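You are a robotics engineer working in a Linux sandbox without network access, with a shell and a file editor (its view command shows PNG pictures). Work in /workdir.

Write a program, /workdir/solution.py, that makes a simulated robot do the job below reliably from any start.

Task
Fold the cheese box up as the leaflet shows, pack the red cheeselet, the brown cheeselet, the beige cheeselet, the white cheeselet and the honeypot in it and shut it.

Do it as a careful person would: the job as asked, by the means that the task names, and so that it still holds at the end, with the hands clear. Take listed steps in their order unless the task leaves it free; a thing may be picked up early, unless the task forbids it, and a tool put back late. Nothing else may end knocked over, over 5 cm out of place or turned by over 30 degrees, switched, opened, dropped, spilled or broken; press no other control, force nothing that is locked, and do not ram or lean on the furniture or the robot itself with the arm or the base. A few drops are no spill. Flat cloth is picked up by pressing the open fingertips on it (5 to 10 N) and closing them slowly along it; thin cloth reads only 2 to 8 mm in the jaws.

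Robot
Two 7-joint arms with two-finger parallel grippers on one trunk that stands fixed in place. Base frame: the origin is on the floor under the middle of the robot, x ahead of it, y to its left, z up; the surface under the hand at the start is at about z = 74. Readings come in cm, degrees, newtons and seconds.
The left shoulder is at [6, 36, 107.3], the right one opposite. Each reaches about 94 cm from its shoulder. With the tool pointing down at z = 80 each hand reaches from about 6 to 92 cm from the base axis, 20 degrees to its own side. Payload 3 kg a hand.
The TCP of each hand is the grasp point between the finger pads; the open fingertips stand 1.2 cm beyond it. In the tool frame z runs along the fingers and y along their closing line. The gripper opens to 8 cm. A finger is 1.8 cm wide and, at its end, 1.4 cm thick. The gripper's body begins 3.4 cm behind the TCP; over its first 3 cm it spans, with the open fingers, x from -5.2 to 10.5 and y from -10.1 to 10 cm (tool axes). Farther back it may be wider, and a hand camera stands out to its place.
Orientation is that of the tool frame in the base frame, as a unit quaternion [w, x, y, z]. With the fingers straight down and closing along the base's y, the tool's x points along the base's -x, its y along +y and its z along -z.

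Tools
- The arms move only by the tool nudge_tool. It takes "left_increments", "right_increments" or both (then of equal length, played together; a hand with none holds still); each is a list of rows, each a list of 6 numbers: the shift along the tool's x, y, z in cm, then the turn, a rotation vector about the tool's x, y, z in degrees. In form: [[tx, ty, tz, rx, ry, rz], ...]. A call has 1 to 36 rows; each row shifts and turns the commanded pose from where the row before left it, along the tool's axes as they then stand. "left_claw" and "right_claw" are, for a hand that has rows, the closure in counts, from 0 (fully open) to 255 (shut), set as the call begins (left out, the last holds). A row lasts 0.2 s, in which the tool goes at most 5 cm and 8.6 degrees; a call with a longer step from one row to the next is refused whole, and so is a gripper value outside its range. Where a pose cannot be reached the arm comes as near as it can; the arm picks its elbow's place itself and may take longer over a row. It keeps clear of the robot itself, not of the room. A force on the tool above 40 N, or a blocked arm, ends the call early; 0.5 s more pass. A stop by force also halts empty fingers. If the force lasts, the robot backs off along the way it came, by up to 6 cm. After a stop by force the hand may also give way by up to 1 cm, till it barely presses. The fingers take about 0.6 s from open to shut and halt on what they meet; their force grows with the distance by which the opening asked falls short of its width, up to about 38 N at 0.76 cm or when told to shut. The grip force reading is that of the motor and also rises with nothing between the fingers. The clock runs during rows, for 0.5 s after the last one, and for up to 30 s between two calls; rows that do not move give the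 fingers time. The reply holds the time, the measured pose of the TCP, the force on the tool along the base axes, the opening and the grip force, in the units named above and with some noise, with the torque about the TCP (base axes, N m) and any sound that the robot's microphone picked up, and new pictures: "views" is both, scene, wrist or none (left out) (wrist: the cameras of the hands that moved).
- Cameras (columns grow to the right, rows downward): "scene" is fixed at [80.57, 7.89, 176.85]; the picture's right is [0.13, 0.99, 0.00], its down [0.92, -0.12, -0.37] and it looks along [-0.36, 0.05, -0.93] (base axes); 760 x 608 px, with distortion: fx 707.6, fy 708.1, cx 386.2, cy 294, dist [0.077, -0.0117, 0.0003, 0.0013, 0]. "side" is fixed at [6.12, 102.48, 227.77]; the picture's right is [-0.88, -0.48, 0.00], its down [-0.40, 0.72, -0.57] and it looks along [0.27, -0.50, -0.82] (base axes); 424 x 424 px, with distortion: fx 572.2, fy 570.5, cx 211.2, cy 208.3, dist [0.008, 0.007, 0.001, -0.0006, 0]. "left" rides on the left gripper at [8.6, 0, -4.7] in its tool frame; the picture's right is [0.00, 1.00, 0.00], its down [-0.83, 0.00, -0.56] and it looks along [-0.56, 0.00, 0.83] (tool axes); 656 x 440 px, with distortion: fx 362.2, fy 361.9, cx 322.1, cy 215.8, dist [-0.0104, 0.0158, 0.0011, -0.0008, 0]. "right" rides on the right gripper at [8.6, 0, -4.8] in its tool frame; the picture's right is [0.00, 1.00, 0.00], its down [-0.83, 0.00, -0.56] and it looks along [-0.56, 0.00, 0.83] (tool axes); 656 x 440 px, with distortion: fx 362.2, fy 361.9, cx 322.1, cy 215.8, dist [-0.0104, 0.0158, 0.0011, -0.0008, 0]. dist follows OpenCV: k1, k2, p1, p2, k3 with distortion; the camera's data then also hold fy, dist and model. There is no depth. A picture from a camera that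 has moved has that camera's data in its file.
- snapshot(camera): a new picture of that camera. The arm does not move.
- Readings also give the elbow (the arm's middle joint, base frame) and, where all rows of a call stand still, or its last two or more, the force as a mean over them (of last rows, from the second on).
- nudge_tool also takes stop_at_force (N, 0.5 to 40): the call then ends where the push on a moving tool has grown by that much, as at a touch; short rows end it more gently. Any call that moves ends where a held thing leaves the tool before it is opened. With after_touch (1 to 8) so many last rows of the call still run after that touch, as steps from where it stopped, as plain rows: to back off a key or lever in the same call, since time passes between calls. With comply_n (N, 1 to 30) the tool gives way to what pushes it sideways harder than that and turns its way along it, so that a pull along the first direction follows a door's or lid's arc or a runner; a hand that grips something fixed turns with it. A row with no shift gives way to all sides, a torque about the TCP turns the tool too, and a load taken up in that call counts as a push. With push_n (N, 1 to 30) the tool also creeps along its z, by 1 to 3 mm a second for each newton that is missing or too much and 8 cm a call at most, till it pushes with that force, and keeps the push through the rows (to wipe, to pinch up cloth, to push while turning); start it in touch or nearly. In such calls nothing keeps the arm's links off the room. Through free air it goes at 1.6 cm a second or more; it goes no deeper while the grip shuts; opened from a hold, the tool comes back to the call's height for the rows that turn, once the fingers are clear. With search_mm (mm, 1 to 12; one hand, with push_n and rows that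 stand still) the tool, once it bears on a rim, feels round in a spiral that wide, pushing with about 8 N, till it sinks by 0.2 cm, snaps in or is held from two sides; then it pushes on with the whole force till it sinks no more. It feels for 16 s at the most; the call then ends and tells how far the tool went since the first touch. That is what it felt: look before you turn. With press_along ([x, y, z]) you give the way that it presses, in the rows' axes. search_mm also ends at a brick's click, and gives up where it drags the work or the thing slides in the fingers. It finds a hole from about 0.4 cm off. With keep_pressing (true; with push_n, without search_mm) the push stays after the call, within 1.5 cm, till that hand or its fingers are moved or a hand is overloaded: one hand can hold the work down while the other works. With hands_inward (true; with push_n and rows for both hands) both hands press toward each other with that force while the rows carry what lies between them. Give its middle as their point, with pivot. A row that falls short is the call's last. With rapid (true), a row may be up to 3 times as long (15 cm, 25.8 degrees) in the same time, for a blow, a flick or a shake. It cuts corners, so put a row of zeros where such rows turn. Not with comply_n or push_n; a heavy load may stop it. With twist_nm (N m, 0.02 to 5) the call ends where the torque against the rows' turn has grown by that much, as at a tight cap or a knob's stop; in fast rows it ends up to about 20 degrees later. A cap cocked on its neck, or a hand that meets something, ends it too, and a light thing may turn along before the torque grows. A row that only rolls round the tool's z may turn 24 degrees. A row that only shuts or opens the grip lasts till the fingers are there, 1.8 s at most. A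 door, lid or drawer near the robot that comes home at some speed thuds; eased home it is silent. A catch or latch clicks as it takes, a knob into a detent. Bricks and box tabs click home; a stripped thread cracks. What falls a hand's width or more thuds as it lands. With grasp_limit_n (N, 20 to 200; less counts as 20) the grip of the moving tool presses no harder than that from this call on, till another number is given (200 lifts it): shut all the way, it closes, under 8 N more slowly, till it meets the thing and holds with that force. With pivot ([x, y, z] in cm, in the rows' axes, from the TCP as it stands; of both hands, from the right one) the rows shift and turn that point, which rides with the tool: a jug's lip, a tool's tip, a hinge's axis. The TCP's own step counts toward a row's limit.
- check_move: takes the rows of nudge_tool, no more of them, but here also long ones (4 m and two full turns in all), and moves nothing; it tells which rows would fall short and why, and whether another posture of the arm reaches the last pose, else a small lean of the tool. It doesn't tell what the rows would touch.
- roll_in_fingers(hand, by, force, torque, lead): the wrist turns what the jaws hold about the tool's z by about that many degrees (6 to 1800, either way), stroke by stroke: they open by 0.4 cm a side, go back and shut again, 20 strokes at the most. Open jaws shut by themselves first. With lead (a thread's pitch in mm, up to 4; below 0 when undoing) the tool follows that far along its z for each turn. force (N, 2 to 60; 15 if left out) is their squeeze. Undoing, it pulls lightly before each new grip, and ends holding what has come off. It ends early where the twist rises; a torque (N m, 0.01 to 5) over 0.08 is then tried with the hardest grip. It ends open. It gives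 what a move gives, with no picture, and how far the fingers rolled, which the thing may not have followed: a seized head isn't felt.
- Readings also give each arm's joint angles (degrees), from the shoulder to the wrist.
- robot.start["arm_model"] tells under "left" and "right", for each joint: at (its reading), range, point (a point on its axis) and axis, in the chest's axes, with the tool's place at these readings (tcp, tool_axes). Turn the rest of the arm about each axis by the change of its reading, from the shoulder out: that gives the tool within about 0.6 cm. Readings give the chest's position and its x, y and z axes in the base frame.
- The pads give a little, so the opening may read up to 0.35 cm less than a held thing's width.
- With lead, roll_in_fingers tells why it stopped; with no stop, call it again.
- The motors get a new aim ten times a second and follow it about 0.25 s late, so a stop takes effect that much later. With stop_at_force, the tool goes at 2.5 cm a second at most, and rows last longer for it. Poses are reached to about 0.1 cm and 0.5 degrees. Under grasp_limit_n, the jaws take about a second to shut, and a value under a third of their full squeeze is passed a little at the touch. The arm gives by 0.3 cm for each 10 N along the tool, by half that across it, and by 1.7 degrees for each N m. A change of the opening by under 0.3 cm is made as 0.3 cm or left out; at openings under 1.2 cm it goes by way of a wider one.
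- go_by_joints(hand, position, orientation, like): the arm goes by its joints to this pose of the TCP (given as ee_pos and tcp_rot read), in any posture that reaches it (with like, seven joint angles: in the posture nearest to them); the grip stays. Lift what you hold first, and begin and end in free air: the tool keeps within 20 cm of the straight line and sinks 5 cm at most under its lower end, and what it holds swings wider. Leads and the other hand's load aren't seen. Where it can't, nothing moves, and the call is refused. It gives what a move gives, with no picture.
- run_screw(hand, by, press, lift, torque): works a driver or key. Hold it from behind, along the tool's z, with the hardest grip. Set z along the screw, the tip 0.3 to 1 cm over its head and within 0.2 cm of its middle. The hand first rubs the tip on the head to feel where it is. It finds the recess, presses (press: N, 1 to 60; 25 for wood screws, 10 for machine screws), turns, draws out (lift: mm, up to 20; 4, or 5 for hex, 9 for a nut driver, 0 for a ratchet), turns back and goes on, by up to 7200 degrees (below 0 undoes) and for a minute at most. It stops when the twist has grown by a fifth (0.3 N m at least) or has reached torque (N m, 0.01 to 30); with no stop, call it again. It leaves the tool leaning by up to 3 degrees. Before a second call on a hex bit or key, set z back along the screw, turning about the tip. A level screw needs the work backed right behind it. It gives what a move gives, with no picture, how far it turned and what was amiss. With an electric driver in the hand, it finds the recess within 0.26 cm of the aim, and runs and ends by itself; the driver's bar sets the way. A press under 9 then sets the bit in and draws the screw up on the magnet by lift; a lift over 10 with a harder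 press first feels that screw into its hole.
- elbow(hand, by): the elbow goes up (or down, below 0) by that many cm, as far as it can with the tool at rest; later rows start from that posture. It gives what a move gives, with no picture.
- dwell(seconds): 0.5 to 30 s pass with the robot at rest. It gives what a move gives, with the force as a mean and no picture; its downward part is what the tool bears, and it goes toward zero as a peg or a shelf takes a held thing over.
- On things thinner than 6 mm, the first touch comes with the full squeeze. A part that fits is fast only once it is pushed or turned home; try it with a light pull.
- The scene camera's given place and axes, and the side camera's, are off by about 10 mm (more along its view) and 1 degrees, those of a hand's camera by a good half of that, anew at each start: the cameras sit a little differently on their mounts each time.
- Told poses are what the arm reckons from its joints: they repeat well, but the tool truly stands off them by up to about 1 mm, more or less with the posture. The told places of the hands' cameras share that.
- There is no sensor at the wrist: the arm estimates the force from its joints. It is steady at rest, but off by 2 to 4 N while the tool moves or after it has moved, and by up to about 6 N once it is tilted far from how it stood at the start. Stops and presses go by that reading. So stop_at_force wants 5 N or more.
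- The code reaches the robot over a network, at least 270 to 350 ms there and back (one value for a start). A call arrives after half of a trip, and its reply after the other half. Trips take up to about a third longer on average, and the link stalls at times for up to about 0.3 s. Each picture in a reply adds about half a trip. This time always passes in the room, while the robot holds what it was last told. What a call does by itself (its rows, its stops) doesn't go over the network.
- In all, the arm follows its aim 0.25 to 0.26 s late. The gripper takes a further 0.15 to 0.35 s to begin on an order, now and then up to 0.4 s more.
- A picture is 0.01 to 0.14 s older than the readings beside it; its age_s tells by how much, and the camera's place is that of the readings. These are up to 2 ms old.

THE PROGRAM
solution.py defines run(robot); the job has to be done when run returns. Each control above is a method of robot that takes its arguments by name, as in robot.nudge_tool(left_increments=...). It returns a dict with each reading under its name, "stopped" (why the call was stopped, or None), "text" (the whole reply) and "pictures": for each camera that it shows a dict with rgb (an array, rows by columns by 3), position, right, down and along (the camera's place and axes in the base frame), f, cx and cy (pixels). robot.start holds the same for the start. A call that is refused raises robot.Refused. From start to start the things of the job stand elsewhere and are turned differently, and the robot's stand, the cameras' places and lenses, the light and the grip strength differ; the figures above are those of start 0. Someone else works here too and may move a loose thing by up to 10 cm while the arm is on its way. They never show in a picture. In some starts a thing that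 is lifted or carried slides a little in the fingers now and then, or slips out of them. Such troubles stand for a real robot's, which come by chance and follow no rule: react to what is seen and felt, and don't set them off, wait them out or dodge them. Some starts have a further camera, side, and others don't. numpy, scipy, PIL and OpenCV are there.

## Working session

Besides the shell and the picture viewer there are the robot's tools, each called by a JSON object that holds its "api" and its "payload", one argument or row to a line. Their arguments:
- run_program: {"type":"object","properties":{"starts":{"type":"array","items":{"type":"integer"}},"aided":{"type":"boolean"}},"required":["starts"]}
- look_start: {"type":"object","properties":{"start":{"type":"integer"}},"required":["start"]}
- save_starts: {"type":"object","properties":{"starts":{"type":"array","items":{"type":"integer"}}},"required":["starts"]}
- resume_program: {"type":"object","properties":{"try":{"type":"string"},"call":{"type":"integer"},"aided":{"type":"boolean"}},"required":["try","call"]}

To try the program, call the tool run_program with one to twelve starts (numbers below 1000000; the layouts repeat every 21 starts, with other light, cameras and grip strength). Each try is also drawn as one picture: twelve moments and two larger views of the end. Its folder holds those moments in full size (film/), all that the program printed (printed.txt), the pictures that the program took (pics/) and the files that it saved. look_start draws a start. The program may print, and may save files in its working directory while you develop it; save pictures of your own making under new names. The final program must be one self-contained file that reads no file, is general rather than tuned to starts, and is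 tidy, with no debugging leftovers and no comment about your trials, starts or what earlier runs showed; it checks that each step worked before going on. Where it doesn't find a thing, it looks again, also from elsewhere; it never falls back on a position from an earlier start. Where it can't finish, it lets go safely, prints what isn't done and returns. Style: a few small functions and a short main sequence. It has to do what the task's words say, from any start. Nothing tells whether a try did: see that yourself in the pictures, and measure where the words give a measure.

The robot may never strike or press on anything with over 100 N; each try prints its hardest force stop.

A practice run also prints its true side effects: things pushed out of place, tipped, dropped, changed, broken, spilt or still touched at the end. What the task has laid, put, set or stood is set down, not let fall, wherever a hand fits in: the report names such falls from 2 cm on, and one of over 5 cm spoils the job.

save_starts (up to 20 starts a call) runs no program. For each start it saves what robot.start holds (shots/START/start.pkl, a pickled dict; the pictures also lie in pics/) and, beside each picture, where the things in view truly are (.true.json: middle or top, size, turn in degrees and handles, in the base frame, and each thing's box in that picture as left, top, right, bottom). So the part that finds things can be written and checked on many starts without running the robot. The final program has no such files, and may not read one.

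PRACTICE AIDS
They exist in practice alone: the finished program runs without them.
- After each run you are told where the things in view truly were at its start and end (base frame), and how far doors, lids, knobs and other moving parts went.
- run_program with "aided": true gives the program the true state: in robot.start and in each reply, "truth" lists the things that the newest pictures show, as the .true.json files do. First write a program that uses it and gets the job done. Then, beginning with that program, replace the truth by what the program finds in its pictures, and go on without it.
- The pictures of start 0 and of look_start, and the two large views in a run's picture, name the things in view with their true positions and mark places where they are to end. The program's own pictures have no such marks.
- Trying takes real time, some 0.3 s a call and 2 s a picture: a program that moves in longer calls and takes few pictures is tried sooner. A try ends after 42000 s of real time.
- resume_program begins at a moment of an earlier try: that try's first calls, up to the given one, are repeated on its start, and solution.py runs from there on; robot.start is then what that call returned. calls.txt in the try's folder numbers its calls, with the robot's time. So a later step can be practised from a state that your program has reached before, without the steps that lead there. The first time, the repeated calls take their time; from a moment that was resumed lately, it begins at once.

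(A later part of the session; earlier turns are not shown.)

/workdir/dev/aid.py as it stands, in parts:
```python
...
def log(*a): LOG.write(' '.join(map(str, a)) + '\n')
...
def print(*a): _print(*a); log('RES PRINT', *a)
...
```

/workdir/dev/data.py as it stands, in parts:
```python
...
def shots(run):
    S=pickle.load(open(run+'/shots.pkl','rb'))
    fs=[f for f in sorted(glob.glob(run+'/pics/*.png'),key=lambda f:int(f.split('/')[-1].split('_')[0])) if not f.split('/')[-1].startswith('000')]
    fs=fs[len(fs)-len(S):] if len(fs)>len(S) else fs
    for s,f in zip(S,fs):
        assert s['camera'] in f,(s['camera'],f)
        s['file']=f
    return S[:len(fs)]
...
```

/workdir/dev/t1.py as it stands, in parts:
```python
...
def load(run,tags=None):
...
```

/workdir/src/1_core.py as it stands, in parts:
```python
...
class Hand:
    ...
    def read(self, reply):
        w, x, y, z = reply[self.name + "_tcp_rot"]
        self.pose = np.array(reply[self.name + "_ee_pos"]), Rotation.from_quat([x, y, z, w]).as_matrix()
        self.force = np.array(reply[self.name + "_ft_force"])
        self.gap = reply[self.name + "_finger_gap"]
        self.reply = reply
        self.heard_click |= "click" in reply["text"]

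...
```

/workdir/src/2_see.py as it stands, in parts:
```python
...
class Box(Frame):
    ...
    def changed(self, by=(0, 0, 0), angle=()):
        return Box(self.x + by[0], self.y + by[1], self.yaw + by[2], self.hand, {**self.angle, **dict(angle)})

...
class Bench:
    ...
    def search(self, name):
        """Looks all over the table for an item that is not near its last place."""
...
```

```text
truly, at the end (base frame, cm): cheese box middle [52.4, 2.6, 74.1], turned 178.0 degrees; red cheeselet middle [56.6, 6.4, 75.5], turned -27.0 degrees; cheese box inside top [52.4, 2.4, 74.3], turned 178.0 degrees; brown cheeselet middle [49.0, 6.6, 75.5], turned 131.0 degrees; beige cheeselet middle [56.3, -1.5, 75.5], turned 144.0 degrees; white cheeselet middle [48.6, -1.2, 75.5], turned 165.0 degrees; honeypot middle [52.5, 2.5, 75.8], turned 8.0 degrees; cheese box wall top middle [52.7, 11.4, 79.1], turned to 88.3 degrees (shut 90.0, open 0.0); cheese box front wall middle [52.7, 11.7, 76.6], turned to 89.4 degrees (shut 90.0, open 0.0); cheese box inner wall middle [52.7, 11.0, 76.7], turned to 90.9 degrees (shut 90.0, open 0.0); cheese box right front ear middle [47.0, 11.6, 76.6], turned to 89.6 degrees (shut 90.0, open 0.0); cheese box left front ear middle [58.4, 11.2, 76.6], turned to 89.6 degrees (shut 90.0, open 0.0); cheese box lid flap middle [52.7, 10.6, 76.4], turned to 85.1 degrees (shut 90.0, open 0.0); cheese box back wall middle [52.1, -6.7, 76.6], turned to 87.5 degrees (shut 90.0, open 0.0); cheese box left back ear middle [58.1, -6.5, 76.6], turned to 89.4 degrees (shut 90.0, open 0.0); cheese box right back ear middle [46.2, -6.1, 76.6], turned to 89.4 degrees (shut 90.0, open 0.0)
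truly, parts that move: cheese box right back ear turns from 90 (shut) to 0 (open) degrees: 0 at the start, -28.7 to 165.4 on the way, 89.4 at the end; cheese box right lid wing turns from 90 (shut) to 0 (open) degrees: 0 at the start, -0.2 to 156.5 on the way, 91 at the end; cheese box right side turns from 90 (shut) to 0 (open) degrees: 0 at the start, 0 to 148.2 on the way, 89.7 at the end; cheese box lid turns from 90 (shut) to 0 (open) degrees: 0 at the start, -2.3 to 94.6 on the way, 94.6 at the end; cheese box back wall turns from 90 (shut) to 0 (open) degrees: -0 at the start, -3.6 to 90.7 on the way, 87.5 at the end; cheese box lid flap turns from 90 (shut) to 0 (open) degrees: 0 at the start, 0 to 98.2 on the way, 85.1 at the end; cheese box right front ear turns from 90 (shut) to 0 (open) degrees: -0 at the start, -28.1 to 147.3 on the way, 89.6 at the end; cheese box inner wall turns from 90 (shut) to 0 (open) degrees: 0 at the start, 0 to 108.7 on the way, 90.9 at the end
The box is folded, packed and shut.

start 72: the program ran to its end; ended at 2047 s after 805 calls; force stops 0; side effects: none; picture: runs/097_start72/film.png
truly, at the start (base frame, cm): cheese box middle [69.8, 7.5, 74.1], turned 177.0 degrees; red cheeselet middle [64.4, 46.1, 75.2], turned 86.0 degrees; cheese box inside top [69.8, 7.4, 74.3], turned 177.0 degrees; brown cheeselet middle [42.3, 34.5, 75.2], turned 144.0 degrees; beige cheeselet middle [39.8, 22.3, 75.2], turned 50.0 degrees; white cheeselet middle [43.8, -35.2, 75.2], turned -174.0 degrees; honeypot middle [59.9, -29.4, 75.5], turned 56.0 degrees; cheese box right front ear middle [59.4, 19.9, 74.1], turned to -0.0 degrees (shut 90.0, open 0.0); cheese box right side middle [58.7, 8.1, 74.1],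 turned to 0.0 degrees (shut 90.0, open 0.0); cheese box inner wall middle [70.7, 24.7, 74.1], turned to 0.0 degrees (shut 90.0, open 0.0); cheese box wall top middle [70.6, 21.9, 74.1], turned to -0.0 degrees (shut 90.0, open 0.0); cheese box front wall middle [70.4, 19.1, 74.1], turned to -0.0 degrees (shut 90.0, open 0.0); cheese box right lid wing middle [58.4, -14.9, 74.1], turned to 0.0 degrees (shut 90.0, open 0.0); cheese box right back ear middle [58.1, -3.4, 74.1], turned to 0.0 degrees (shut 90.0, open 0.0); cheese box lid middle [68.5, -15.2, 74.1], turned to 0.0 degrees (shut 90.0, open 0.0); cheese box lid flap middle [67.9, -25.8, 74.1], turned to 0.0 degrees (shut 90.0, open 0.0)
truly, at the end (base frame, cm): cheese box middle [53.1, 2.9, 74.1], turned -178.0 degrees; red cheeselet middle [57.0, 6.9, 75.5], turned 42.0 degrees; cheese box inside top [53.2, 2.7, 74.3], turned -178.0 degrees; brown cheeselet middle [49.2, 6.8, 75.5], turned -170.0 degrees; beige cheeselet middle [57.6, -0.9, 75.5], turned 95.0 degrees; honeypot middle [53.5, 2.7, 75.8], turned 60.0 degrees; cheese box wall top middle [52.9, 11.8, 79.1], turned to 87.2 degrees (shut 90.0, open 0.0); cheese box front wall middle [52.8, 12.1, 76.6], turned to 89.4 degrees (shut 90.0, open 0.0); cheese box inner wall middle [52.9, 11.4, 76.7], turned to 91.9 degrees (shut 90.0, open 0.0); cheese box right front ear middle [47.1, 11.6, 76.6], turned to 89.6 degrees (shut 90.0, open 0.0); cheese box left front ear middle [58.6, 11.9, 76.6], turned to 89.6 degrees (shut 90.0, open 0.0); cheese box lid flap middle [52.9, 10.9, 76.4], turned to 85.1 degrees (shut 90.0, open 0.0); cheese box back wall middle [53.4, -6.3, 76.6], turned to 87.5 degrees (shut 90.0, open 0.0); cheese box left back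 ear middle [59.3, -5.7, 76.6], turned to 89.6 degrees (shut 90.0, open 0.0); cheese box lid middle [53.2, 2.2, 78.7], turned to 94.6 degrees (shut 90.0, open 0.0); cheese box right side middle [44.5, 2.6, 76.6], turned to 90.1 degrees (shut 90.0, open 0.0)
truly, parts that move: cheese box right front ear turns from 90 (shut) to 0 (open) degrees: -0 at the start, -38.9 to 142.7 on the way, 89.6 at the end; cheese box right side turns from 90 (shut) to 0 (open) degrees: 0 at the start, 0 to 150.8 on the way, 90.1 at the end; cheese box inner wall turns from 90 (shut) to 0 (open) degrees: 0 at the start, 0 to 109.4 on the way, 91.9 at the end; cheese box wall top turns from 90 (shut) to 0 (open) degrees: -0 at the start, -0.1 to 97.8 on the way, 87.2 at the end; cheese box front wall turns from 90 (shut) to 0 (open) degrees: -0 at the start, -0.5 to 92.7 on the way, 89.4 at the end; cheese box right lid wing turns from 90 (shut) to 0 (open) degrees: 0 at the start, -0.1 to 157.2 on the way, 91.7 at the end; cheese box right back ear turns from 90 (shut) to 0 (open) degrees: 0 at the start, -39.4 to 164.4 on the way, 89.4 at the end; cheese box lid turns from 90 (shut) to 0 (open) degrees: 0 at the start, -2.6 to 94.6 on the way, 94.6 at the end
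To push the blank to its place: the fingers missed the honeypot.
The box is folded, packed and shut.

start 73: the program ran to its end; ended at 1944 s after 750 calls; force stops 0; side effects: none; picture: runs/097_start73/film.png
truly, at the start (base frame, cm): cheese box middle [57.8, 5.3, 74.1], turned 133.0 degrees; red cheeselet middle [69.1, 46.4, 75.2], turned 49.0 degrees; cheese box inside top [57.7, 5.1, 74.3], turned 133.0 degrees; brown cheeselet middle [56.3, 41.8, 75.2], turned -52.0 degrees; beige cheeselet middle [70.2, 31.1, 75.2], turned -110.0 degrees; white cheeselet middle [69.7, -37.6, 75.2], turned -136.0 degrees; honeypot middle [62.2, -24.9, 75.5], turned -13.0 degrees; cheese box right front ear middle [58.7, 21.4, 74.1], turned to -0.0 degrees (shut 90.0, open 0.0); cheese box left back ear middle [57.0, -10.8, 74.1], turned to 0.0 degrees (shut 90.0, open 0.0); cheese box inner wall middle [70.3, 17.1, 74.1], turned to 0.0 degrees (shut 90.0, open 0.0); cheese box wall top middle [68.3, 15.2, 74.1], turned to -0.0 degrees (shut 90.0, open 0.0); cheese box left lid wing middle [48.0, -17.9, 74.1], turned to 0.0 degrees (shut 90.0, open 0.0); cheese box front wall middle [66.2, 13.2, 74.1], turned to -0.0 degrees (shut 90.0, open 0.0); cheese box left side middle [65.4, -2.8, 74.1], turned to 0.0 degrees (shut 90.0, open 0.0); cheese box right side middle [50.2, 13.3, 74.1], turned to 0.0 degrees (shut 90.0, open 0.0); cheese box back wall middle [49.4, -2.7, 74.1], turned to -0.0 degrees (shut 90.0, open 0.0)
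truly, at the end (base frame, cm): cheese box middle [52.9, 1.9, 74.1], turned -177.0 degrees; red cheeselet middle [56.7, 6.3, 75.5], turned -85.0 degrees; cheese box inside top [52.9, 1.8, 74.3], turned -177.0 degrees; brown cheeselet middle [48.8, 5.7, 75.5], turned -4.0 degrees; beige cheeselet middle [57.1, -1.9, 75.5], turned -65.0 degrees; white cheeselet middle [49.5, -2.4, 75.5], turned 148.0 degrees; honeypot middle [53.0, 1.8, 75.8], turned -9.0 degrees; cheese box wall top middle [52.4, 10.8, 79.1], turned to 87.7 degrees (shut 90.0, open 0.0); cheese box front wall middle [52.4, 11.1, 76.6], turned to 89.4 degrees (shut 90.0, open 0.0); cheese box inner wall middle [52.5, 10.4, 76.7], turned to 91.5 degrees (shut 90.0, open 0.0); cheese box left front ear middle [58.2, 11.1, 76.6], turned to 89.6 degrees (shut 90.0, open 0.0); cheese box right front ear middle [46.7, 10.5, 76.6], turned to 89.6 degrees (shut 90.0, open 0.0); cheese box lid flap middle [52.5, 9.9, 76.4], turned to 85.1 degrees (shut 90.0, open 0.0); cheese box back wall middle [53.4, -7.3, 76.6], turned to 87.6 degrees (shut 90.0, open 0.0); cheese box right back ear middle [47.4, -7.2, 76.6], turned to 89.5 degrees (shut 90.0, open 0.0); cheese box left back ear middle [59.3, -6.6, 76.6], turned to 89.6 degrees (shut 90.0, open 0.0)
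truly, parts that move: cheese box right front ear turns from 90 (shut) to 0 (open) degrees: -0 at the start, -23.4 to 146.3 on the way, 89.6 at the end; cheese box left back ear turns from 90 (shut) to 0 (open) degrees: 0 at the start, -27.5 to 163 on the way, 89.6 at the end; cheese box inner wall turns from 90 (shut) to 0 (open) degrees: 0 at the start, 0 to 109.3 on the way, 91.5 at the end; cheese box wall top turns from 90 (shut) to 0 (open) degrees: -0 at the start, -0.1 to 98.3 on the way, 87.7 at the end; cheese box left lid wing turns from 90 (shut) to 0 (open) degrees: 0 at the start, -0.5 to 155.9 on the way, 90.9 at the end; cheese box front wall turns from 90 (shut) to 0 (open) degrees: -0 at the start, -0.1 to 94.5 on the way, 89.4 at the end; cheese box left side turns from 90 (shut) to 0 (open) degrees: 0 at the start, 0 to 147.4 on the way, 89.6 at the end; cheese box right side turns from 90 (shut) to 0 (open) degrees: 0 at the start, 0 to 146.1 on the way, 89.6 at the end
To pack the red cheeselet: the fingers did not get down beside the red cheeselet.
To pack the red cheeselet: the red cheeselet is no longer where it was.
The box is folded, packed and shut.

start 74: the program ran to its end; ended at 1861 s after 718 calls; force stops 0; side effects: none; picture: runs/097_start74/film.png
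truly, at the start (base frame, cm): cheese box middle [63.8, 6.3, 74.1], turned -172.0 degrees; red cheeselet middle [61.2, 37.7, 75.2], turned 165.0 degrees; cheese box inside top [63.9, 6.1, 74.3], turned -172.0 degrees; brown cheeselet middle [69.5, 32.7, 75.2], turned -142.0 degrees; beige cheeselet middle [89.1, 20.6, 75.2], turned -157.0 degrees; white cheeselet middle [51.5, -30.6, 75.2], turned 169.0 degrees; honeypot middle [70.0, -44.5, 75.5], turned 172.0 degrees; cheese box inner wall middle [61.5, 23.3, 74.1], turned to 0.0 degrees (shut 90.0, open 0.0); cheese box wall top middle [61.9, 20.6, 74.1], turned to -0.0 degrees (shut 90.0, open 0.0); cheese box front wall middle [62.3, 17.8, 74.1], turned to -0.0 degrees (shut 90.0, open 0.0); cheese box right front ear middle [51.3, 16.4, 74.1], turned to -0.0 degrees (shut 90.0, open 0.0); cheese box left front ear middle [73.3, 19.4, 74.1], turned to -0.0 degrees (shut 90.0, open 0.0); cheese box right lid wing middle [56.9, -17.9, 74.1], turned to 0.0 degrees (shut 90.0, open 0.0); cheese box right side middle [52.8, 4.8, 74.1], turned to 0.0 degrees (shut 90.0, open 0.0); cheese box lid middle [66.9, -16.2, 74.1], turned to 0.0 degrees (shut 90.0, open 0.0); cheese box lid flap middle [68.3, -26.8, 74.1], turned to 0.0 degrees (shut 90.0, open 0.0)
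truly, at the end (base frame, cm): cheese box middle [51.8, 4.3, 74.1], turned -178.0 degrees; cheese box inside top [51.8, 4.1, 74.3], turned -178.0 degrees; brown cheeselet middle [47.8, 8.1, 75.5], turned -95.0 degrees; white cheeselet middle [48.1, 0.2, 75.5], turned 126.0 degrees; honeypot middle [51.6, 4.2, 75.8], turned 174.0 degrees; cheese box wall top middle [51.5, 13.1, 79.1], turned to 87.4 degrees (shut 90.0, open 0.0); cheese box front wall middle [51.5, 13.5, 76.6], turned to 89.4 degrees (shut 90.0, open 0.0); cheese box inner wall middle [51.5, 12.7, 76.7], turned to 91.7 degrees (shut 90.0, open 0.0); cheese box left front ear middle [57.3, 13.3, 76.6], turned to 89.6 degrees (shut 90.0, open 0.0); cheese box right front ear middle [45.8, 12.9, 76.6], turned to 89.6 degrees (shut 90.0, open 0.0); cheese box lid flap middle [51.6, 12.3, 76.4], turned to 85.1 degrees (shut 90.0, open 0.0); cheese box lid middle [51.8, 3.6, 78.7], turned to 94.6 degrees (shut 90.0, open 0.0); cheese box back wall middle [52.1, -5.0, 76.6], turned to 87.5 degrees (shut 90.0, open 0.0); cheese box right back ear middle [46.2, -4.8, 76.6], turned to 89.4 degrees (shut 90.0, open 0.0); cheese box left back ear middle [58.0, -4.4, 76.6], turned to 89.5 degrees (shut 90.0, open 0.0); cheese box left side middle [60.5, 4.5, 76.6], turned to 89.6 degrees (shut 90.0, open 0.0)
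truly, parts that move: cheese box inner wall turns from 90 (shut) to 0 (open) degrees: 0 at the start, 0 to 108 on the way, 91.7 at the end; cheese box wall top turns from 90 (shut) to 0 (open) degrees: -0 at the start, -0.1 to 97.9 on the way, 87.4 at the end; cheese box front wall turns from 90 (shut) to 0 (open) degrees: -0 at the start, -0.6 to 92.6 on the way, 89.4 at the end; cheese box right front ear turns from 90 (shut) to 0 (open) degrees: -0 at the start, -27.8 to 145.2 on the way, 89.6 at the end; cheese box left front ear turns from 90 (shut) to 0 (open) degrees: -0 at the start, -25.7 to 144.1 on the way, 89.6 at the end; cheese box right lid wing turns from 90 (shut) to 0 (open) degrees: 0 at the start, -0.3 to 154.8 on the way, 90.3 at the end; cheese box right side turns from 90 (shut) to 0 (open) degrees: 0 at the start, 0 to 148.1 on the way, 89.8 at the end; cheese box lid turns from 90 (shut) to 0 (open) degrees: 0 at the start, -2.7 to 94.6 on the way, 94.6 at the end
The box is folded, packed and shut.
```

```bash
cd /workdir; cat > dev/roll <<'EOF'
#!/bin/bash
# dev/roll run [from] [count]: the front hand's moves in the first roll
for d in /workdir/runs/$1*; do echo "== $(basename $d)"; awk '/> roll_front/{f=1} f{print} /heard/{if(f)exit} /PRINT To roll/{if(f && !ALL)exit}' ALL=$ALL $d/log.txt | grep -E "^#|PRINT|look" | grep -E "tip \[ *-?[0-9.]+ +-(7|8|9)\.|PRINT|look" | sed -E 's/  +/ /g; s/\[ /[/g; s/ \]/]/g; s/ q \[[^]]*\]//; s/ oF \[[^]]*\]//; s/ err \[[^]]*\]//; s/ r[0-9.]+ F/ F/; s/STOP stopped in row ([0-9]+)[^:]*: the force on the tool changed[^[]*/TOUCH\1/; s/ tip//; s/^RES //; s/ t[0-9]+ [LR]//' | awk '$2!=14' | head -${2:-12} | cut -c1-90; done
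EOF
chmod +x dev/roll; dev/roll 097 9
```

```text
== 097_start63
#398 38 [-0.07 -8.68 5.73] F [-3.7 -4.5 12.6] g2.02/0 
#399 3 [-0.06 -8.64 5.65] F [-4.4 -4. 22.] g2.02/0 
#401 3 [-0.07 -8.61 5.6] F [-3.7 -4. 20.6] g2.02/0 
#403 3 [-0.09 -8.59 5.56] F [-2.5 -2.9 18.3] g2.03/0 
#405 3 [-0.11 -8.53 5.5] F [-3. -0.4 18.1] g2.07/0 
#407 3 [-0.1 -8.54 5.46] F [-2.6 1.1 14.2] g2.07/1 
#409 3 [-0.11 -8.5 5.4] F [-3.6 0.5 14.9] g2.09/1 
#411 3 [-0.09 -8.6 5.37] F [-1.3 -0.3 12.4] g2.07/0 
#413 3 [-0.07 -8.58 5.33] F [0.5 0.6 8.8] g2.07/0 
== 097_start64
#419 38 [0.02 -8.5 5.91] F [0.3 -5. 14.] g2.08/0 
#420 3 [0.03 -8.44 5.72] F [-1. -6.6 20.1] g2.08/0 
#422 3 [-0. -8.54 5.62] F [-2.7 -9.6 19.1] g2.04/0 
#424 3 [0.02 -8.47 5.4] F [-0.5 -1.2 12.5] g2.12/0 
#426 3 [-0.03 -8.5 5.26] F [1.7 -0.7 9.2] g2.12/0 
#428 3 [-0.01 -8.5 5.22] F [0.6 -1.7 7.7] g2.12/0 
#429 1 [-0.01 -8.5 5.21] F [0.8 -1.7 7.5] g2.12/0 
#430 8 [0.05 -8.5 5.14] F [2.3 -2.8 6.5] g2.12/0 TOUCH8
#431 9 [0.1 -8.51 5.16] F [2.1 -4.1 4.4] g2.12/0 TOUCH7
== 097_start65
#366 38 [-0.03 -8.53 5.87] F [-2. -3.9 14.7] g2.05/0 
#367 3 [-0.02 -8.5 5.64] F [-3.4 -5.4 18.] g2.05/0 
#369 3 [-0.04 -8.59 5.52] F [-2.4 -7.2 15.5] g2.02/0 
#371 3 [-0.04 -8.53 5.39] F [-1.2 -2.3 11.5] g2.10/0 
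#373 3 [-0.03 -8.52 5.26] F [-0.5 -1.1 9.5] g2.10/0 
#375 3 [-0.06 -8.54 5.24] F [1.5 -1.4 7.3] g2.10/0 
#376 1 [-0.06 -8.54 5.23] F [1.7 -1.1 7.1] g2.10/0 
#377 8 [-0.06 -8.5 5.07] F [0.6 -1.3 6.] g2.10/0 TOUCH8
#378 8 [-0.06 -8.55 5.12] F [0.8 -2.2 4.7] g2.10/0 TOUCH6
== 097_start66
#371 38 [-0.05 -8.42 5.73] F [-0.9 -2.1 10.4] g2.07/0 
#372 3 [-0.03 -8.4 5.53] F [-1.9 -3.9 14.8] g2.04/0 
#374 3 [-0.07 -8.46 5.32] F [-3. -2.1 9.6] g2.07/0 
#376 3 [-0.04 -8.42 5.2] F [-0.3 0.2 5.3] g2.10/0 
#378 3 [-0.07 -8.41 5.14] F [-0.5 0.7 2.4] g2.13/1 
#379 1 [-0.07 -8.42 5.12] F [-0.5 0.5 2.3] g2.13/0 
#380 8 [0.01 -8.35 3.95] F [-0.1 1. 7.4] g2.13/1 
#381 1 [-0.01 -8.24 4.2] F [-1.8 -1.3 0.1] g3.33/0 
#382 3 [-0.07 -7.98 3.57] F [-1.4 -1.3 1.9] g3.33/0 
== 097_start67
#388 39 [-0.02 -8.47 5.85] F [-3. 0.9 14.3] g2.13/0 
#389 3 [0.02 -8.44 5.71] F [-3.9 -1. 20.8] g2.13/0 
#391 3 [0.01 -8.51 5.56] F [-0.6 -3.2 16.6] g2.11/0 
#393 3 [-0.01 -8.47 5.33] F [-0.8 0.5 10.2] g2.13/0 
#395 3 [-0.01 -8.48 5.26] F [-1.3 1.6 8.3] g2.16/0 
#396 1 [-0.01 -8.48 5.25] F [-1.3 1.7 7.9] g2.16/0 
#397 8 [0.09 -8.4 3.95] F [-0.7 4.5 11.1] g2.19/2 
#398 1 [0.09 -8.14 4.37] F [1.1 1.9 2.3] g3.29/0 
#399 3 [-0.05 -8.06 3.65] F [1.4 1.4 4.4] g3.29/0 
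== 097_start68
#383 38 [0. -8.49 5.73] F [-1.2 0.3 8.1] g2.17/1 
#384 3 [-0.01 -8.44 5.5] F [-1.6 -0.8 11.4] g2.13/0 
#386 3 [-0.01 -8.6 5.27] F [0.2 -0.7 6.9] g2.13/0 
#388 3 [-0.02 -8.59 5.27] F [-0.1 -1.1 7.2] g2.13/0 
#390 3 [-0. -8.62 5.22] F [0. -0.3 5.5] g2.13/0 
#391 1 [-0. -8.62 5.22] F [0.3 -0.4 5.6] g2.13/0 
#392 8 [0.05 -8.51 4.13] F [-0.4 1.5 11.3] g2.17/0 
#393 1 [0.03 -8.42 4.53] F [1.8 -1.5 0.] g3.34/0 
#394 3 [0.06 -8.09 3.82] F [0.6 -2. 4.2] g3.34/1 
== 097_start69
#376 38 [-0.06 -8.49 5.78] F [-2.8 -4.6 12.9] g2.08/0 
#377 3 [-0.06 -8.47 5.56] F [-4.6 -6.3 17.3] g2.05/0 
#379 3 [-0.09 -8.48 5.44] F [-3.4 -4.4 13.1] g2.08/0 
#381 3 [-0.07 -8.48 5.31] F [-1.7 0.8 7.5] g2.16/0 
#383 3 [-0.09 -8.41 5.21] F [-2. 0. 6.2] g2.16/0 
#384 1 [-0.09 -8.41 5.2] F [-1.7 0.1 6.] g2.16/0 
#385 8 [-0.08 -8.43 5.07] F [-1.8 -0.6 4.9] g2.13/0 TOUCH8
#386 8 [-0. -8.46 5.09] F [-0.2 -1.1 3.4] g2.13/0 TOUCH6
#387 8 [0. -8.46 5.1] F [-0.9 -0.8 4.6] g2.16/0 TOUCH6
== 097_start70
#372 38 [-0.06 -8.46 5.81] F [-0.9 1.1 9.7] g2.13/0 
#373 3 [-0.07 -8.43 5.5] F [-1. 1.9 11.9] g2.13/1 
#375 3 [-0.11 -8.5 5.28] F [-1.6 1.6 5.] g2.13/0 
#377 3 [-0.09 -8.52 5.25] F [-0.3 3. 4.9] g2.13/1 
#379 3 [-0.11 -8.57 5.27] F [-1. 1.7 4.4] g2.11/0 
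#380 1 [-0.11 -8.57 5.26] F [-1. 1.9 4.2] g2.11/0 
#381 8 [-0.07 -8.57 5.1] F [-0.8 1.5 5.] g2.13/0 TOUCH7
#382 9 [-0.07 -8.6 5.05] F [-3.2 1.5 5.3] g2.11/0 TOUCH7
#383 8 [-0.07 -8.57 5.08] F [-0.8 2.2 6.1] g2.13/0 TOUCH7
== 097_start71
#359 38 [-0.03 -8.61 5.73] F [-2.7 -0.8 12.8] g2.12/0 
#360 3 [-0.01 -8.57 5.53] F [-4.5 -2.3 19.2] g2.09/0 
#362 3 [-0.05 -8.65 5.43] F [-3.5 -3.6 14.9] g2.07/0 
#364 3 [-0.02 -8.6 5.22] F [-1.8 2.4 8.6] g2.14/1 
#366 3 [-0.01 -8.65 5.17] F [0.9 2.4 6.9] g2.12/0 
#367 1 [-0.01 -8.65 5.16] F [1.1 2.5 6.6] g2.12/0 
#368 8 [0.02 -8.6 3.98] F [-0.4 2.2 10.6] g2.14/0 
#369 1 [0.01 -8.47 4.36] F [-0.6 0.3 3.7] g3.29/0 
#370 3 [-0.08 -8.15 3.64] F [-0.8 1.8 2.6] g3.31/0 
== 097_start72
#441 38 [-0.08 -8.49 5.64] F [-3.9 0.7 9.6] g2.11/0 
#442 3 [-0.05 -8.46 5.5] F [-5.3 -1. 16.8] g2.11/0 
#444 3 [-0.09 -8.46 5.24] F [-3.9 -0.2 8.4] g2.11/0 
#446 3 [-0.08 -8.49 5.17] F [-3.1 2.2 8.8] g2.15/1 
#448 3 [-0.08 -8.54 5.18] F [-2. 1.8 8.7] g2.15/0 
#449 1 [-0.08 -8.55 5.17] F [-1.7 1.8 8.8] g2.15/0 
#450 8 [0.01 -8.44 3.97] F [-0.5 3.2 11.4] g2.15/2 
#451 1 [-0.02 -8.27 4.15] F [-1. 0.1 3.6] g3.29/0 
#452 3 [-0.06 -8.07 3.59] F [-3. 0.7 3.3] g3.29/0 
== 097_start73
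#354 38 [-0.02 -8.5 5.9] F [-1.9 -4.4 14.1] g2.04/0 
#355 3 [-0.02 -8.48 5.73] F [-2.8 -3.7 20.4] g2.04/0 
#357 3 [-0.01 -8.58 5.61] F [-4. -2.4 17.5] g2.04/0 
#359 3 [-0.02 -8.45 5.39] F [-4. -0.8 9.3] g2.11/0 
#361 3 [-0.04 -8.48 5.26] F [-3.4 -0.4 7.4] g2.14/1 
#362 1 [-0.04 -8.48 5.25] F [-2.8 -0.5 6.7] g2.14/0 
#363 8 [0.02 -8.48 4.04] F [0.2 0.6 11.4] g2.14/0 
#364 1 [0. -8.42 4.35] F [0.4 -1. 1.9] g3.33/0 
#365 3 [-0.06 -8.05 3.69] F [1.6 -0.3 2.6] g3.33/0 
== 097_start74
#336 38 [-0.06 -8.51 5.63] F [-2.7 -2.2 13.5] g2.09/0 
#337 3 [-0.04 -8.5 5.5] F [-2.9 -1.7 19.2] g2.09/0 
#339 3 [-0.07 -8.53 5.22] F [-1. -2. 10.8] g2.09/0 
#341 3 [-0.09 -8.53 5.09] F [-0.2 -0.3 8.4] g2.12/1 
#343 3 [-0.06 -8.54 5.03] F [0.5 -2.1 8.1] g2.09/0 
#344 1 [-0.06 -8.54 5.01] F [0.6 -2. 7.6] g2.12/0 
#345 8 [-0.04 -8.45 3.82] F [1. 0.5 12.4] g2.12/1 
#346 1 [-0.03 -8.32 4.13] F [0.5 -2.3 1.9] g3.31/0 
#347 3 [-0.06 -8.12 3.54] F [0.4 -1.9 4.2] g3.31/0 
```

```bash
cd /workdir && for s in 63 70; do echo == $s; awk '/> roll_front/{f=1} f{print}' runs/097_start$s/log.txt | grep -E "^#|PRINT|look" | grep -E "tip \[ *-?[0-9.]+ +-(7|8|9|1[0-9])\.|PRINT|look" | sed -E 's/  +/ /g; s/\[ /[/g; s/ \]/]/g; s/ q \[[^]]*\]//; s/ oF \[[^]]*\]//; s/ err \[[^]]*\]//; s/ r[0-9.]+ F/ F/; s/STOP stopped in row ([0-9]+)[^:]*: the force on the tool changed[^[]*/TOUCH\1/; s/ tip//; s/^RES //; s/ t[0-9]+ [LR]//' | awk '$2!=14' | tail -n +9 | cut -c1-130 | grep -vE " 23\.| 24\.| 10\.[0-9]*\]| 11\.9| 12\.0"; done; for s in 64 65 69; do echo == $s;  awk '/> roll_front/{f=1} f{print} /heard/{if(f)exit}' runs/097_start$s/log.txt | grep -E "look|PRINT" | cut -c1-150; done
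```

```text
== 63
#413 3 [-0.07 -8.58 5.33] F [0.5 0.6 8.8] g2.07/0 
#414 1 [-0.07 -8.59 5.3] F [-1.6 0.8 9.6] g2.07/1 
#415 8 [-0.05 -8.56 5.15] F [-1. -1.7 6.4] g2.05/0 TOUCH8
#416 9 [0.07 -8.37 4.63] F [-0.7 -0.5 4.7] g2.05/1 TOUCH9
#417 6 [0.09 -8.35 3.84] F [-0.2 4.5 11.8] g2.11/2 
#418 1 [0.06 -8.2 3.95] F [0.7 -0.8 1.] g3.31/0 
#419 3 [-0.04 -8.05 3.37] F [-1. -1.9 1.3] g3.31/0 
#420 1 [-0.04 -8.06 3.37] F [-1. -1.2 0.8] g3.33/0 
#421 10 [0.07 -8.05 1.52] F [-0.8 0.4 2.3] g3.33/1 
#424 3 [0.03 -8.36 1.19] F [-1.9 1.8 2.4] g2.21/7 
#425 2 [0.01 -8.81 1.03] F [-1.6 0.1 -2.5] g0.88/43 
#426 4 [0.01 -8.91 1.04] F [-0.6 -0.3 -1.3] g0.88/43 
#427 5 [0.02 -8.83 1.12] F [0.2 -0.7 1.] g0.90/43 
#428 4 [-0.02 -8.92 1.06] F [-0.4 -1.5 -1.5] g0.88/43 
#429 5 [0.03 -8.78 1.12] F [0.1 -1.2 1.9] g0.90/43 
#430 1 [-0. -8.88 1.02] F [-0.7 -0.9 -0.9] g1.17/5 
#431 6 [0.03 -8.87 0.96] F [-0.6 -0.6 -0.9] g1.13/3 TOUCH5
#432 4 [0.06 -8.86 0.9] F [-2.5 -4.7 20.2] g1.19/5 
#433 1 [0.05 -8.87 0.89] F [-3.4 -5.4 20.3] g0.90/43 
#434 1 [0.05 -8.86 0.94] F [-0.2 -0.8 1.5] g1.13/3 
#435 2 [-0.04 -8.88 1.62] F [1.2 0.4 -1.9] g1.12/2 
#436 3 [-0.04 -8.7 1.19] F [-0.5 0.3 -1.2] g0.88/38 
#437 4 [0.01 -8.79 1.24] F [0.4 0.3 -2.3] g0.88/37 
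#438 5 [0.02 -8.71 1.23] F [-0.1 -0.9 -0.6] g0.88/37 
#439 4 [0.01 -8.77 1.25] F [-0.5 -0.5 -0.6] g0.88/37 
#440 5 [0.02 -8.72 1.31] F [1. -0.3 -1.9] g0.90/38 
#441 1 [0. -8.79 1.23] F [0.2 0.6 -1.1] g1.33/2 
#442 6 [0.06 -8.75 0.94] F [-0.2 0. -1.8] g1.30/2 TOUCH6
#444 1 [0.14 -8.84 0.8] F [-3.7 -7.2 30.1] g1.15/34 
#445 1 [0.14 -8.85 0.87] F [-0.1 0.3 2.8] g1.24/3 
#446 2 [-0.05 -8.76 1.19] F [0.4 -0.5 -1.1] g1.22/2 
#447 1 [0.01 -8.72 1.25] F [0.2 -1. -1.8] g0.90/43 
#448 4 [0. -8.81 1.32] F [-0.1 0.1 -2.1] g0.90/43 
#449 5 [0.03 -8.77 1.29] F [-1. -0.9 -0.1] g0.90/43 
#450 4 [0.09 -8.77 1.29] F [0.9 -0.7 -1.1] g0.90/42 
#451 5 [0.04 -8.76 1.36] F [-0.6 -0.5 0.4] g0.90/43 
#452 1 [-0.01 -8.8 1.3] F [0.7 -0. -1.7] g1.31/2 
#453 6 [-0. -8.87 0.95] F [0.4 -1.9 0.] g1.31/2 TOUCH6
#454 4 [0.08 -8.83 0.81] F [-3.9 -11.2 29.5] g1.40/6 
#455 1 [0.1 -8.88 0.81] F [-3.9 -8.1 26.1] g1.17/33 
#456 1 [0.16 -8.88 0.88] F [-1.2 -0.8 1.9] g1.15/2 
#457 2 [-0.07 -8.85 1.16] F [-0.3 -0.5 -1.8] g1.13/1 
#458 1 [-0.08 -8.83 1.3] F [-0.2 -1.3 -1.1] g7.97/0 
#461 2 [-0.07 -8.82 7.05] F [-0.2 0.4 -1.6] g7.97/0 
look #466 t1116 [46.4 -4.4 1.3] FR=52 TO=40(+72) IN=70(-82) s-~89 e--=86(-9) s+~88 e+-=85(-8) 
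#474 3 [0.09 -14.48 5.56] F [0.6 -1.1 -0.1] g2.12/0 
#475 18 [0.06 -8.59 5.34] F [-1.4 -4.1 12.5] g2.18/2 
#476 1 [0.06 -8.59 5.34] F [-1.4 -3.9 12.6] g2.18/2 
#477 7 [0.07 -8.71 5.25] F [-3.9 -2.8 8.3] g2.14/1 TOUCH6
#478 9 [0.05 -8.64 5.22] F [-1.8 -2.5 4.5] g2.14/0 TOUCH6
#479 9 [0.1 -8.67 5.19] F [-1.3 -2.4 4.7] g2.12/1 TOUCH6
PRINT To roll the front wall over till it clicks: the fingers did not get down across the front wall.
#480 1 [0.07 -8.69 5.23] F [0.2 -1.3 -1.2] g3.62/0 
look #492 t1180 [46.4 -4.4 1.3] FR=52 TO=40(+77) IN=70(-82) s-~91 e--=87(-8) s+~89 e+-=85(+4) 
#500 3 [-0.04 -14.59 5.5] F [-0. -0.6 0.1] g2.07/0 
#501 18 [0.01 -8.67 5.29] F [-3.5 -7.6 14.9] g2.12/3 
#502 1 [0.01 -8.65 5.29] F [-3.4 -7.5 15.2] g2.12/3 
#503 7 [0. -8.66 5.26] F [-2. -4. 6.5] g2.11/2 TOUCH6
#504 9 [-0.04 -8.61 5.23] F [-1.6 -4.7 7.7] g2.11/1 TOUCH6
#505 9 [-0.07 -8.6 5.19] F [-3.9 -1.7 7.2] g2.09/1 TOUCH6
PRINT To roll the front wall over till it clicks: the fingers did not get down across the front wall.
#506 1 [-0.09 -8.63 5.22] F [-0.6 -1.4 -0.8] g3.58/0 
look #518 t1247 [46.4 -4.3 1.3] FR=52 TO=41(+76) IN=69(-81) s-~91 e--=87(-7) s+~88 e+-=85 
PRINT Stopped: could not roll the front wall over till it clicks. Not done: fold the tray, fold the lid, pack the box, shut the bo
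== 70
#383 8 [-0.07 -8.57 5.08] F [-0.8 2.2 6.1] g2.13/0 TOUCH7
PRINT To roll the front wall over till it clicks: the fingers did not get down across the front wall.
#384 1 [-0.06 -8.66 5.17] F [-1.4 -0.1 4.4] g3.59/0 
#385 6 [-0.14 -8.61 9.87] F [0.3 1.1 0.6] g3.61/0 
look #395 t988 [52.6 3.4 -179.8] FR=51 TO=54 IN=1 s-~89 e--=85(-8) s+~88 e+-=85(-7) 
#404 31 [0.04 -8.51 5.54] F [0.2 2.6 2.9] g2.11/1 
#405 3 [0.05 -8.47 5.2] F [0.8 3.4 4.5] g2.11/0 
#407 3 [-0.01 -8.48 5.16] F [-2. 2. 3.4] g2.13/1 
#409 3 [0.01 -8.49 5.16] F [2.1 2.7 3.6] g2.11/1 
#411 3 [0. -8.47 5.19] F [-0.9 1.6 4.5] g2.11/1 
#412 1 [0. -8.46 5.18] F [-0.6 1.7 4.3] g2.11/0 
#413 8 [0.04 -8.46 5.16] F [0.9 2.1 2.8] g2.11/0 TOUCH6
#414 9 [0.04 -8.47 5.15] F [-0.4 1.7 3.4] g2.11/0 TOUCH7
#415 9 [0.04 -8.49 5.14] F [-0.1 1.6 3.3] g2.11/0 TOUCH7
PRINT To roll the front wall over till it clicks: the fingers did not get down across the front wall.
#416 1 [0.05 -8.52 5.23] F [0.5 0.6 1.1] g3.59/0 
look #427 t1069 [52.5 3.4 -179.8] FR=51 TO=56 IN=1 s-~90 e--=85 s+~88 e+-=85(+5) 
#436 30 [0.02 -8.48 5.5] F [-0.2 0.5 4.3] g2.13/0 
#437 3 [0. -8.43 5.18] F [-0.8 1. 5.6] g2.13/0 
#439 3 [0.01 -8.46 5.2] F [1.2 3. 4.8] g2.13/0 
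#441 3 [0.02 -8.47 5.17] F [1.6 2.6 4.9] g2.13/1 
#443 3 [0. -8.43 5.19] F [2. 2. 6.] g2.13/1 
#444 1 [0. -8.43 5.18] F [2.3 2. 5.9] g2.13/0 
#445 8 [-0. -8.4 5.21] F [0.6 2.3 5.3] g2.13/1 TOUCH6
#446 9 [0.08 -8.42 5.18] F [2.6 2.1 5.2] g2.13/0 TOUCH6
#447 9 [0.08 -8.45 5.14] F [-0. 2.1 5.6] g2.11/0 TOUCH6
PRINT To roll the front wall over till it clicks: the fingers did not get down across the front wall.
#448 1 [0.06 -8.59 5.08] F [-0.2 2.1 4.5] g3.61/0 
look #459 t1148 [52.5 3.5 -179.8] FR=51 TO=56(-2) IN=1 s-~89 e--=86 s+~88 e+-=85 
PRINT Stopped: could not roll the front wall over till it clicks. Not done: fold the tray, fold the lid, pack the box, shut the bo
== 64
RES PRINT To roll the front wall over till it clicks: the fingers did not get down across the front wall.
RES look #443 t1116 [ 56.6   5.3 186.1] err [-0.2 -0.2  0.1]  FR=52 TO=46(-46) IN=13(+55) s-~87 e--=83(+3) s+~85 e+-=85(+6) 
== 65
RES PRINT To roll the front wall over till it clicks: the fingers did not get down across the front wall.
RES look #391 t964 [ 55.8   4.1 181. ] err [ 0.1 -0.2  0. ]  FR=52(-3) TO=45(+17) IN=15(-15) s-~89 e--=86 s+~87 e+-=85(+2) 
== 69
RES PRINT To roll the front wall over till it clicks: the fingers did not get down across the front wall.
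RES look #398 t1009 [ 52.2   3.8 185.2] err [-0.1 -0.2  0.2]  FR=52 TO=45(+11) IN=13(-13) s-~89 e--=86(-10) w-=1 s+~89 e+-=86(-8) w+=1 
RES PRINT To roll the front wall over till it clicks: the fingers did not get down across the front wall.
RES look #429 t1084 [ 52.3   3.8 185.1] err [-0.1 -0.2  0.1]  FR=52 TO=51(+9) IN=13(-13) s-~89 e--=86(+3) s+~89 e+-=86(-8) 
```

```bash
cd /workdir && cat > dev/t20.py <<'EOF'
import sys,glob,pickle,re
for run in sys.argv[1:]:
  for d in sorted(glob.glob('runs/%s*'%run)):
    S=pickle.load(open(d+'/shots.pkl','rb')); L=open(d+'/log.txt').read().split('\n')
    i=[k for k,l in enumerate(L) if '> roll_front' in l]
    if not i: continue
    nroll=int([re.search(r'look #(\d+)',l).group(1) for l in L[:i[0]] if 'look #' in l][-1])
    j=[k for k,l in enumerate(L) if '> pinch_ear' in l][0]
    near=int([re.search(r'look #(\d+)',l).group(1) for l in L[:j] if 'look #' in l][-1])
    def ang(n,names,back=0):
        out={}
        for s in S:
            if n-back-3<=s['n']<=n:
                for t in s['truth'] or []:
                    if t['name'][11:] in names: out[t['name'][11:]]=t['now']
        return ' '.join('%3.0f'%out[k] if k in out else '  ?' for k in names)
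    F=[re.search(r'F \[([^]]*)\]',l).group(1).split()[2] for l in L[i[0]:i[0]+40] if re.search(r' [LR] [23] tip \[ *-?[\d.]+ +-8\.\d* +5\.',l)]
    res=''.join('X' if 'PRINT To roll' in l else 'c' if 'heard' in l else '' for l in L[i[0]:])
    print(d[5:], 'sides', ang(near,['left side','right side'],60), '| before roll', ang(nroll,['left side','right side'],60), 'ears', ang(nroll,['left front ear','right front ear']), 'FR', ang(nroll,['front wall']), ' '.join('%.0f'%float(f) for f in F[:9]), res)
EOF
python3 dev/t20.py 090 097
```

```text
090_start43 sides   ?   ? | before roll   ?   ? ears  78  76 FR  19 16 13 6 c
090_start44 sides   ?   ? | before roll   ?   ? ears  74  76 FR  19 15 10 7 c
090_start48 sides   ?   ? | before roll   ?   ? ears  76  76 FR  19 18 16 10 c
090_start49 sides   ?   ? | before roll   ?   ? ears  75  74 FR  19 19 17 11 c
090_start50 sides   ?   ? | before roll   ?   ? ears  75  75 FR  19 23 16 13 c
090_start51 sides   ?   ? | before roll   ?   ? ears  74  77 FR  22 16 13 10 c
090_start52 sides   ?   ? | before roll   ?   ? ears  75  71 FR  19 20 16 14 c
090_start53 sides   ?   ? | before roll   ?   ? ears  73  74 FR  19 16 13 10 c
090_start55 sides   ?   ? | before roll   ?   ? ears  74  74 FR  19 15 10 8 c
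090_start56 sides   ?   ? | before roll   ?   ? ears  75  74 FR  19 22 19 14 
090_start60 sides   ?   ? | before roll   ?   ? ears  76  74 FR  19 21 17 15 c
090_start61 sides   ?   ? | before roll   ?   ? ears  76  74 FR  18 20 16 14 c
097_start63 sides   ?   ? | before roll   ?   ? ears  75  73 FR  18 22 21 18 18 14 15 12 9 XX
097_start64 sides   ?   ? | before roll   ?   ? ears  76  75 FR  20 20 19 12 9 8 Xc
097_start65 sides   ?   ? | before roll   ?   ? ears  76  74 FR  19 18 16 12 10 7 Xc
097_start66 sides   ?   ? | before roll   ?   ? ears  75  77 FR  19 15 10 5 2 c
097_start67 sides   ?   ? | before roll   ?   ? ears  75  76 FR  18 21 17 10 8 c
097_start68 sides   ?   ? | before roll   ?   ? ears  75  74 FR  19 11 7 7 6 c
097_start69 sides   ?   ? | before roll   ?   ? ears  75  76 FR  19 17 13 8 6 XXc
097_start70 sides   ?   ? | before roll   ?   ? ears  75  76 FR  19 12 5 5 4 XXX
097_start71 sides   ?   ? | before roll   ?   ? ears  76  76 FR  19 19 15 9 7 c
097_start72 sides   ?   ? | before roll   ?   ? ears  75  74 FR  19 17 8 9 9 c
097_start73 sides   ?   ? | before roll   ?   ? ears  75  76 FR  20 20 18 9 7 c
097_start74 sides   ?   ? | before roll   ?   ? ears  75  75 FR  19 19 11 8 8 c
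```

```bash
cd /workdir && dev/q 097_start63 2500; dev/q 097_start64 3500
```

```text
== 097_start63
> set_aside white #32 [51.3 12.9 36.9] ; set_aside brown #49 [51.3 12.9 36.9] ; set_aside red #66 [51.3 12.9 36.9] ; set_aside honeypot
PRINT To push the blank to its place: the fingers missed the honeypot. #79 [51.3 12.9 36.9] ; set_aside honeypot #97 [51.3 12.9 36.9] ; push_blank #109 [41.5 8. 13.8] ; push_blank #121 [41.2 -5. 2.7] w+=0 ; push_blank #133 [46.9 -5.4 -1. ] ; push_blank #144 [46.8 -4.1 0.4] w-=0(+2) ; start_side -1
#162 R 13 tip [-11.94 -3.18 0.29] F [-1. -0.9 -0.3] g7.96/0 LIMIT r #171 [46.4 -4.1 0.7] BA~2 LI=-2 s-~16 e-+~4 w+=-0(+2) ; start_side 1 #197 [46.6 -4.1 0.9] s-~22 s+~20 ; raise_side 1 125 0 #217 [46.2 -4. 1.9] BA~2 LI=-2 w-=1 s+~59 ; raise_side 1 160 15 #238 [45.9 -4. 2.6] s+~88 e+-=-11 e++~-12 w+=1 ; raise_side -1 125 0 #258 [46.3 -4. 1.8] s-~61 ; raise_side -1 160 15 #279 [46.5 -4. 1.2] s-~91 e--=-21 e-+~-20 ; pinch_ear 1 #301 [46.5 -4. 1.1] e++~47 ; turn_ear 1 -1 #320 [46.5 -4. 1.2] s+~79 e+-=73 ; pinch_ear -1 #343 [46.7 -3.9 1.5] e-+~47 ; turn_ear -1 -1 #362 [46.7 -3.9 1.6] s-~84 e--=75(-3) ; start_front #388 [46.6 -3.8 1.5] FR=18 s-~81 e--=75(-3) ; roll_front #466 [46.4 -4.4 1.3] FR=52 TO=40(+72) IN=70(-82) s-~89 e--=86(-9) s+~88 e+-=85(-8) ; roll_front
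PRINT To roll the front wall over till it clicks: the fingers did not get down across the front wall. #492 [46.4 -4.4 1.3] FR=52 TO=40(+77) IN=70(-82) s-~91 e--=87(-8) s+~89 e+-=85(+4) ; roll_front
PRINT To roll the front wall over till it clicks: the fingers did not get down across the front wall. #518 [46.4 -4.3 1.3] FR=52 TO=41(+76) IN=69(-81) s-~91 e--=87(-7) s+~88 e+-=85 
PRINT Stopped: could not roll the front wall over till it clicks. Not done: fold the tray, fold the lid, pack the box, shut the box.
END call 518
== 097_start64
> set_aside red
PRINT To push the blank to its place: the left hand fell short (stopped in row 10 (left hand): the held thing left the tool; the commanded pose is now the measured one). #29 [73.5 0.4 168.6] ; set_aside red #46 [73.5 0.4 168.6] FL=0 w-=0 ; set_aside white #63 [73.4 0.4 168.6] LI=0(+3) s-~1 w+=0 ; set_aside honeypot #81 [73.5 0.4 168.6] LI=0(+2) s-~-2 ; push_blank #93 [69.9 1.6 149. ] LI=-0 FL=0 ; push_blank #104 [63.8 6.5 139.5] ; set_aside honeypot #121 [63.8 6.5 139.4] LI=0 s-=0(-2) ; push_blank #132 [57.1 -1.3 148.6] ; push_blank #143 [50.3 0.8 168.2] LI=0 ; push_blank #154 [50.4 4.7 171.4] ; push_blank #166 [53.5 5. 177.5] ; start_side -1 #193 [53.3 5.1 177.7] FR=1 BA~2 LI=-2(+2) s-~14 e-+~3 w+=0(+3) ; start_side 1 #219 [53.4 5.1 177.4] s-~21 s+~17 ; raise_side 1 125 0 #239 [52.7 5.1 175.5] LI=-2 s+~59 w+=1 ; raise_side 1 160 15 #260 [52.4 5.1 174.5] s+~88 e+-=-10 e++~-11 ; raise_side -1 125 0 #280 [54.9 5.5 181.3] s-~46 ; raise_side -1 160 15 #301 [56.6 6. 186.1] s-~84 w+=1(+2) ; pinch_ear 1 #323 [57. 6. 185.4] e--=-1(+3) e++~46 w+=1 ; turn_ear 1 -1 #342 [57. 5.9 185.4] e--=-1(+3) s+~81 e+-=76(+3) ; pinch_ear -1 #365 [56.8 5.7 185.9] e--=-1(+3) e-+~48 e+-=76(+3) ; turn_ear -1 -1 #384 [56.8 5.7 185.9] s-~78 e--=75 e+-=76(+3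) ; start_front #409 [56.8 5.3 185.8] FR=20 e+-=76(+3) ; roll_front
PRINT To roll the front wall over till it clicks: the fingers did not get down across the front wall.
quality 0.79 #443 [56.6 5.3 186.1] FR=52 TO=46(-46) IN=13(+55) s-~87 e--=83(+3) s+~85 e+-=85(+6) ; roll_front #481 [57.1 5. 186. ] FR=89 TO=90 IN=89 LI=-1 s-~91 e--=90(+6) s+~93 e+-=90(-8) ; turn_ear -1 1 165 5 #502 [57.1 5. 186. ] e-+~95 ; turn_ear 1 1 165 5 #523 [57.1 5.1 186. ] e++~95 ; start_wing 1 #548 [57.2 4.8 186.3] w+=22 ; start_wing -1 #574 [57.2 4.4 186.3] IN=92(-3) FL=1(-2) w-=21(-3) ; raise_wing 1 125 0
#583 R 28 tip [8.14 28.52 2.81] F [1.6 2.4 0.6] g0.00/34 LIMIT l
PRINT To fold the panel ('wing', 1): the right hand fell short (stopped in row 28 (left hand): the force on the tool passed its limit at 40 N (the readings are from after the stop); the commanded pose is now the measured one). #596 [57.7 5.2 175.1] IN=92(-3) FL=1 w-=21(-3) w+=49 ; raise_wing 1 165 5 #618 [58. 5.3 173. ] IN=92(-3) w-=21(-3) w+=88 ; raise_wing -1 125 0 #639 [57.8 5.6 175.9] IN=92(-3) w-=50 ; raise_wing -1 165 5 #661 [57.5 5.8 177.8] IN=92(-3) LI=-0 w-=90 ; raise_back #677 [57.4 5.5 177.5] TO=86(+4) IN=94(-5) BA~32 ; bend_flap #690 [57.4 5.6 177.3] TO=86(+3) IN=94(-5) FL=48(-4) ; pack red #714 [57.4 5.6 177.3] FL=48(-5) ; pack brown; set_aside brown
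PRINT To pack the brown: the left hand fell short (stopped in row 4 (left hand): the held thing left the tool; the commanded pose is now the measured one). #730 [57.4 5.6 177.4] FL=48(-5) bro[-3.3 -0.1]; pack brown; set_aside brown
PRINT To pack the brown: the brown is no longer where it was. #738 [57.5 5.6 177.3] FL=48(-6) ; pack brown; set_aside brown
#746 L 7 tip [23.33 -22.33 5.28] F [1.1 -4.7 2.7] g5.02/20 ['left hand out of reach, approached as far as the arm can: row 6 (row 6: joint 3, 7 at its end (1 is at the shoulder); short by 1.0 cm and 1.0 degrees)']
PRINT To pack the brown: the left hand fell short (out of reach). #755 [57.4 5.6 177.4] FL=48(-6) ; pack brown; set_aside brown #772 [57.4 5.6 177.3] FL=48(-6) ; pack brown #788 [57.4 5.6 177.3] FL=48(-7) ; pack beige #804 [57.5 5.6 177.4] FL=48(-7) ; pack white #821 [57.5 5.6 177.5] FL=48(-7) bei[-7.9 0.1]; pack honeypot #839 [57.5 5.6 177.5] FL=48(-7) bei[-7.9 0.1]; shut_lid #870 [57.5 4.8 176.9] BA~91 LI=94(-4) FL=84(-22) w+~69 bei[-7.8 0.8]
PRINT The box is folded, packed and shut.
END call 870
```

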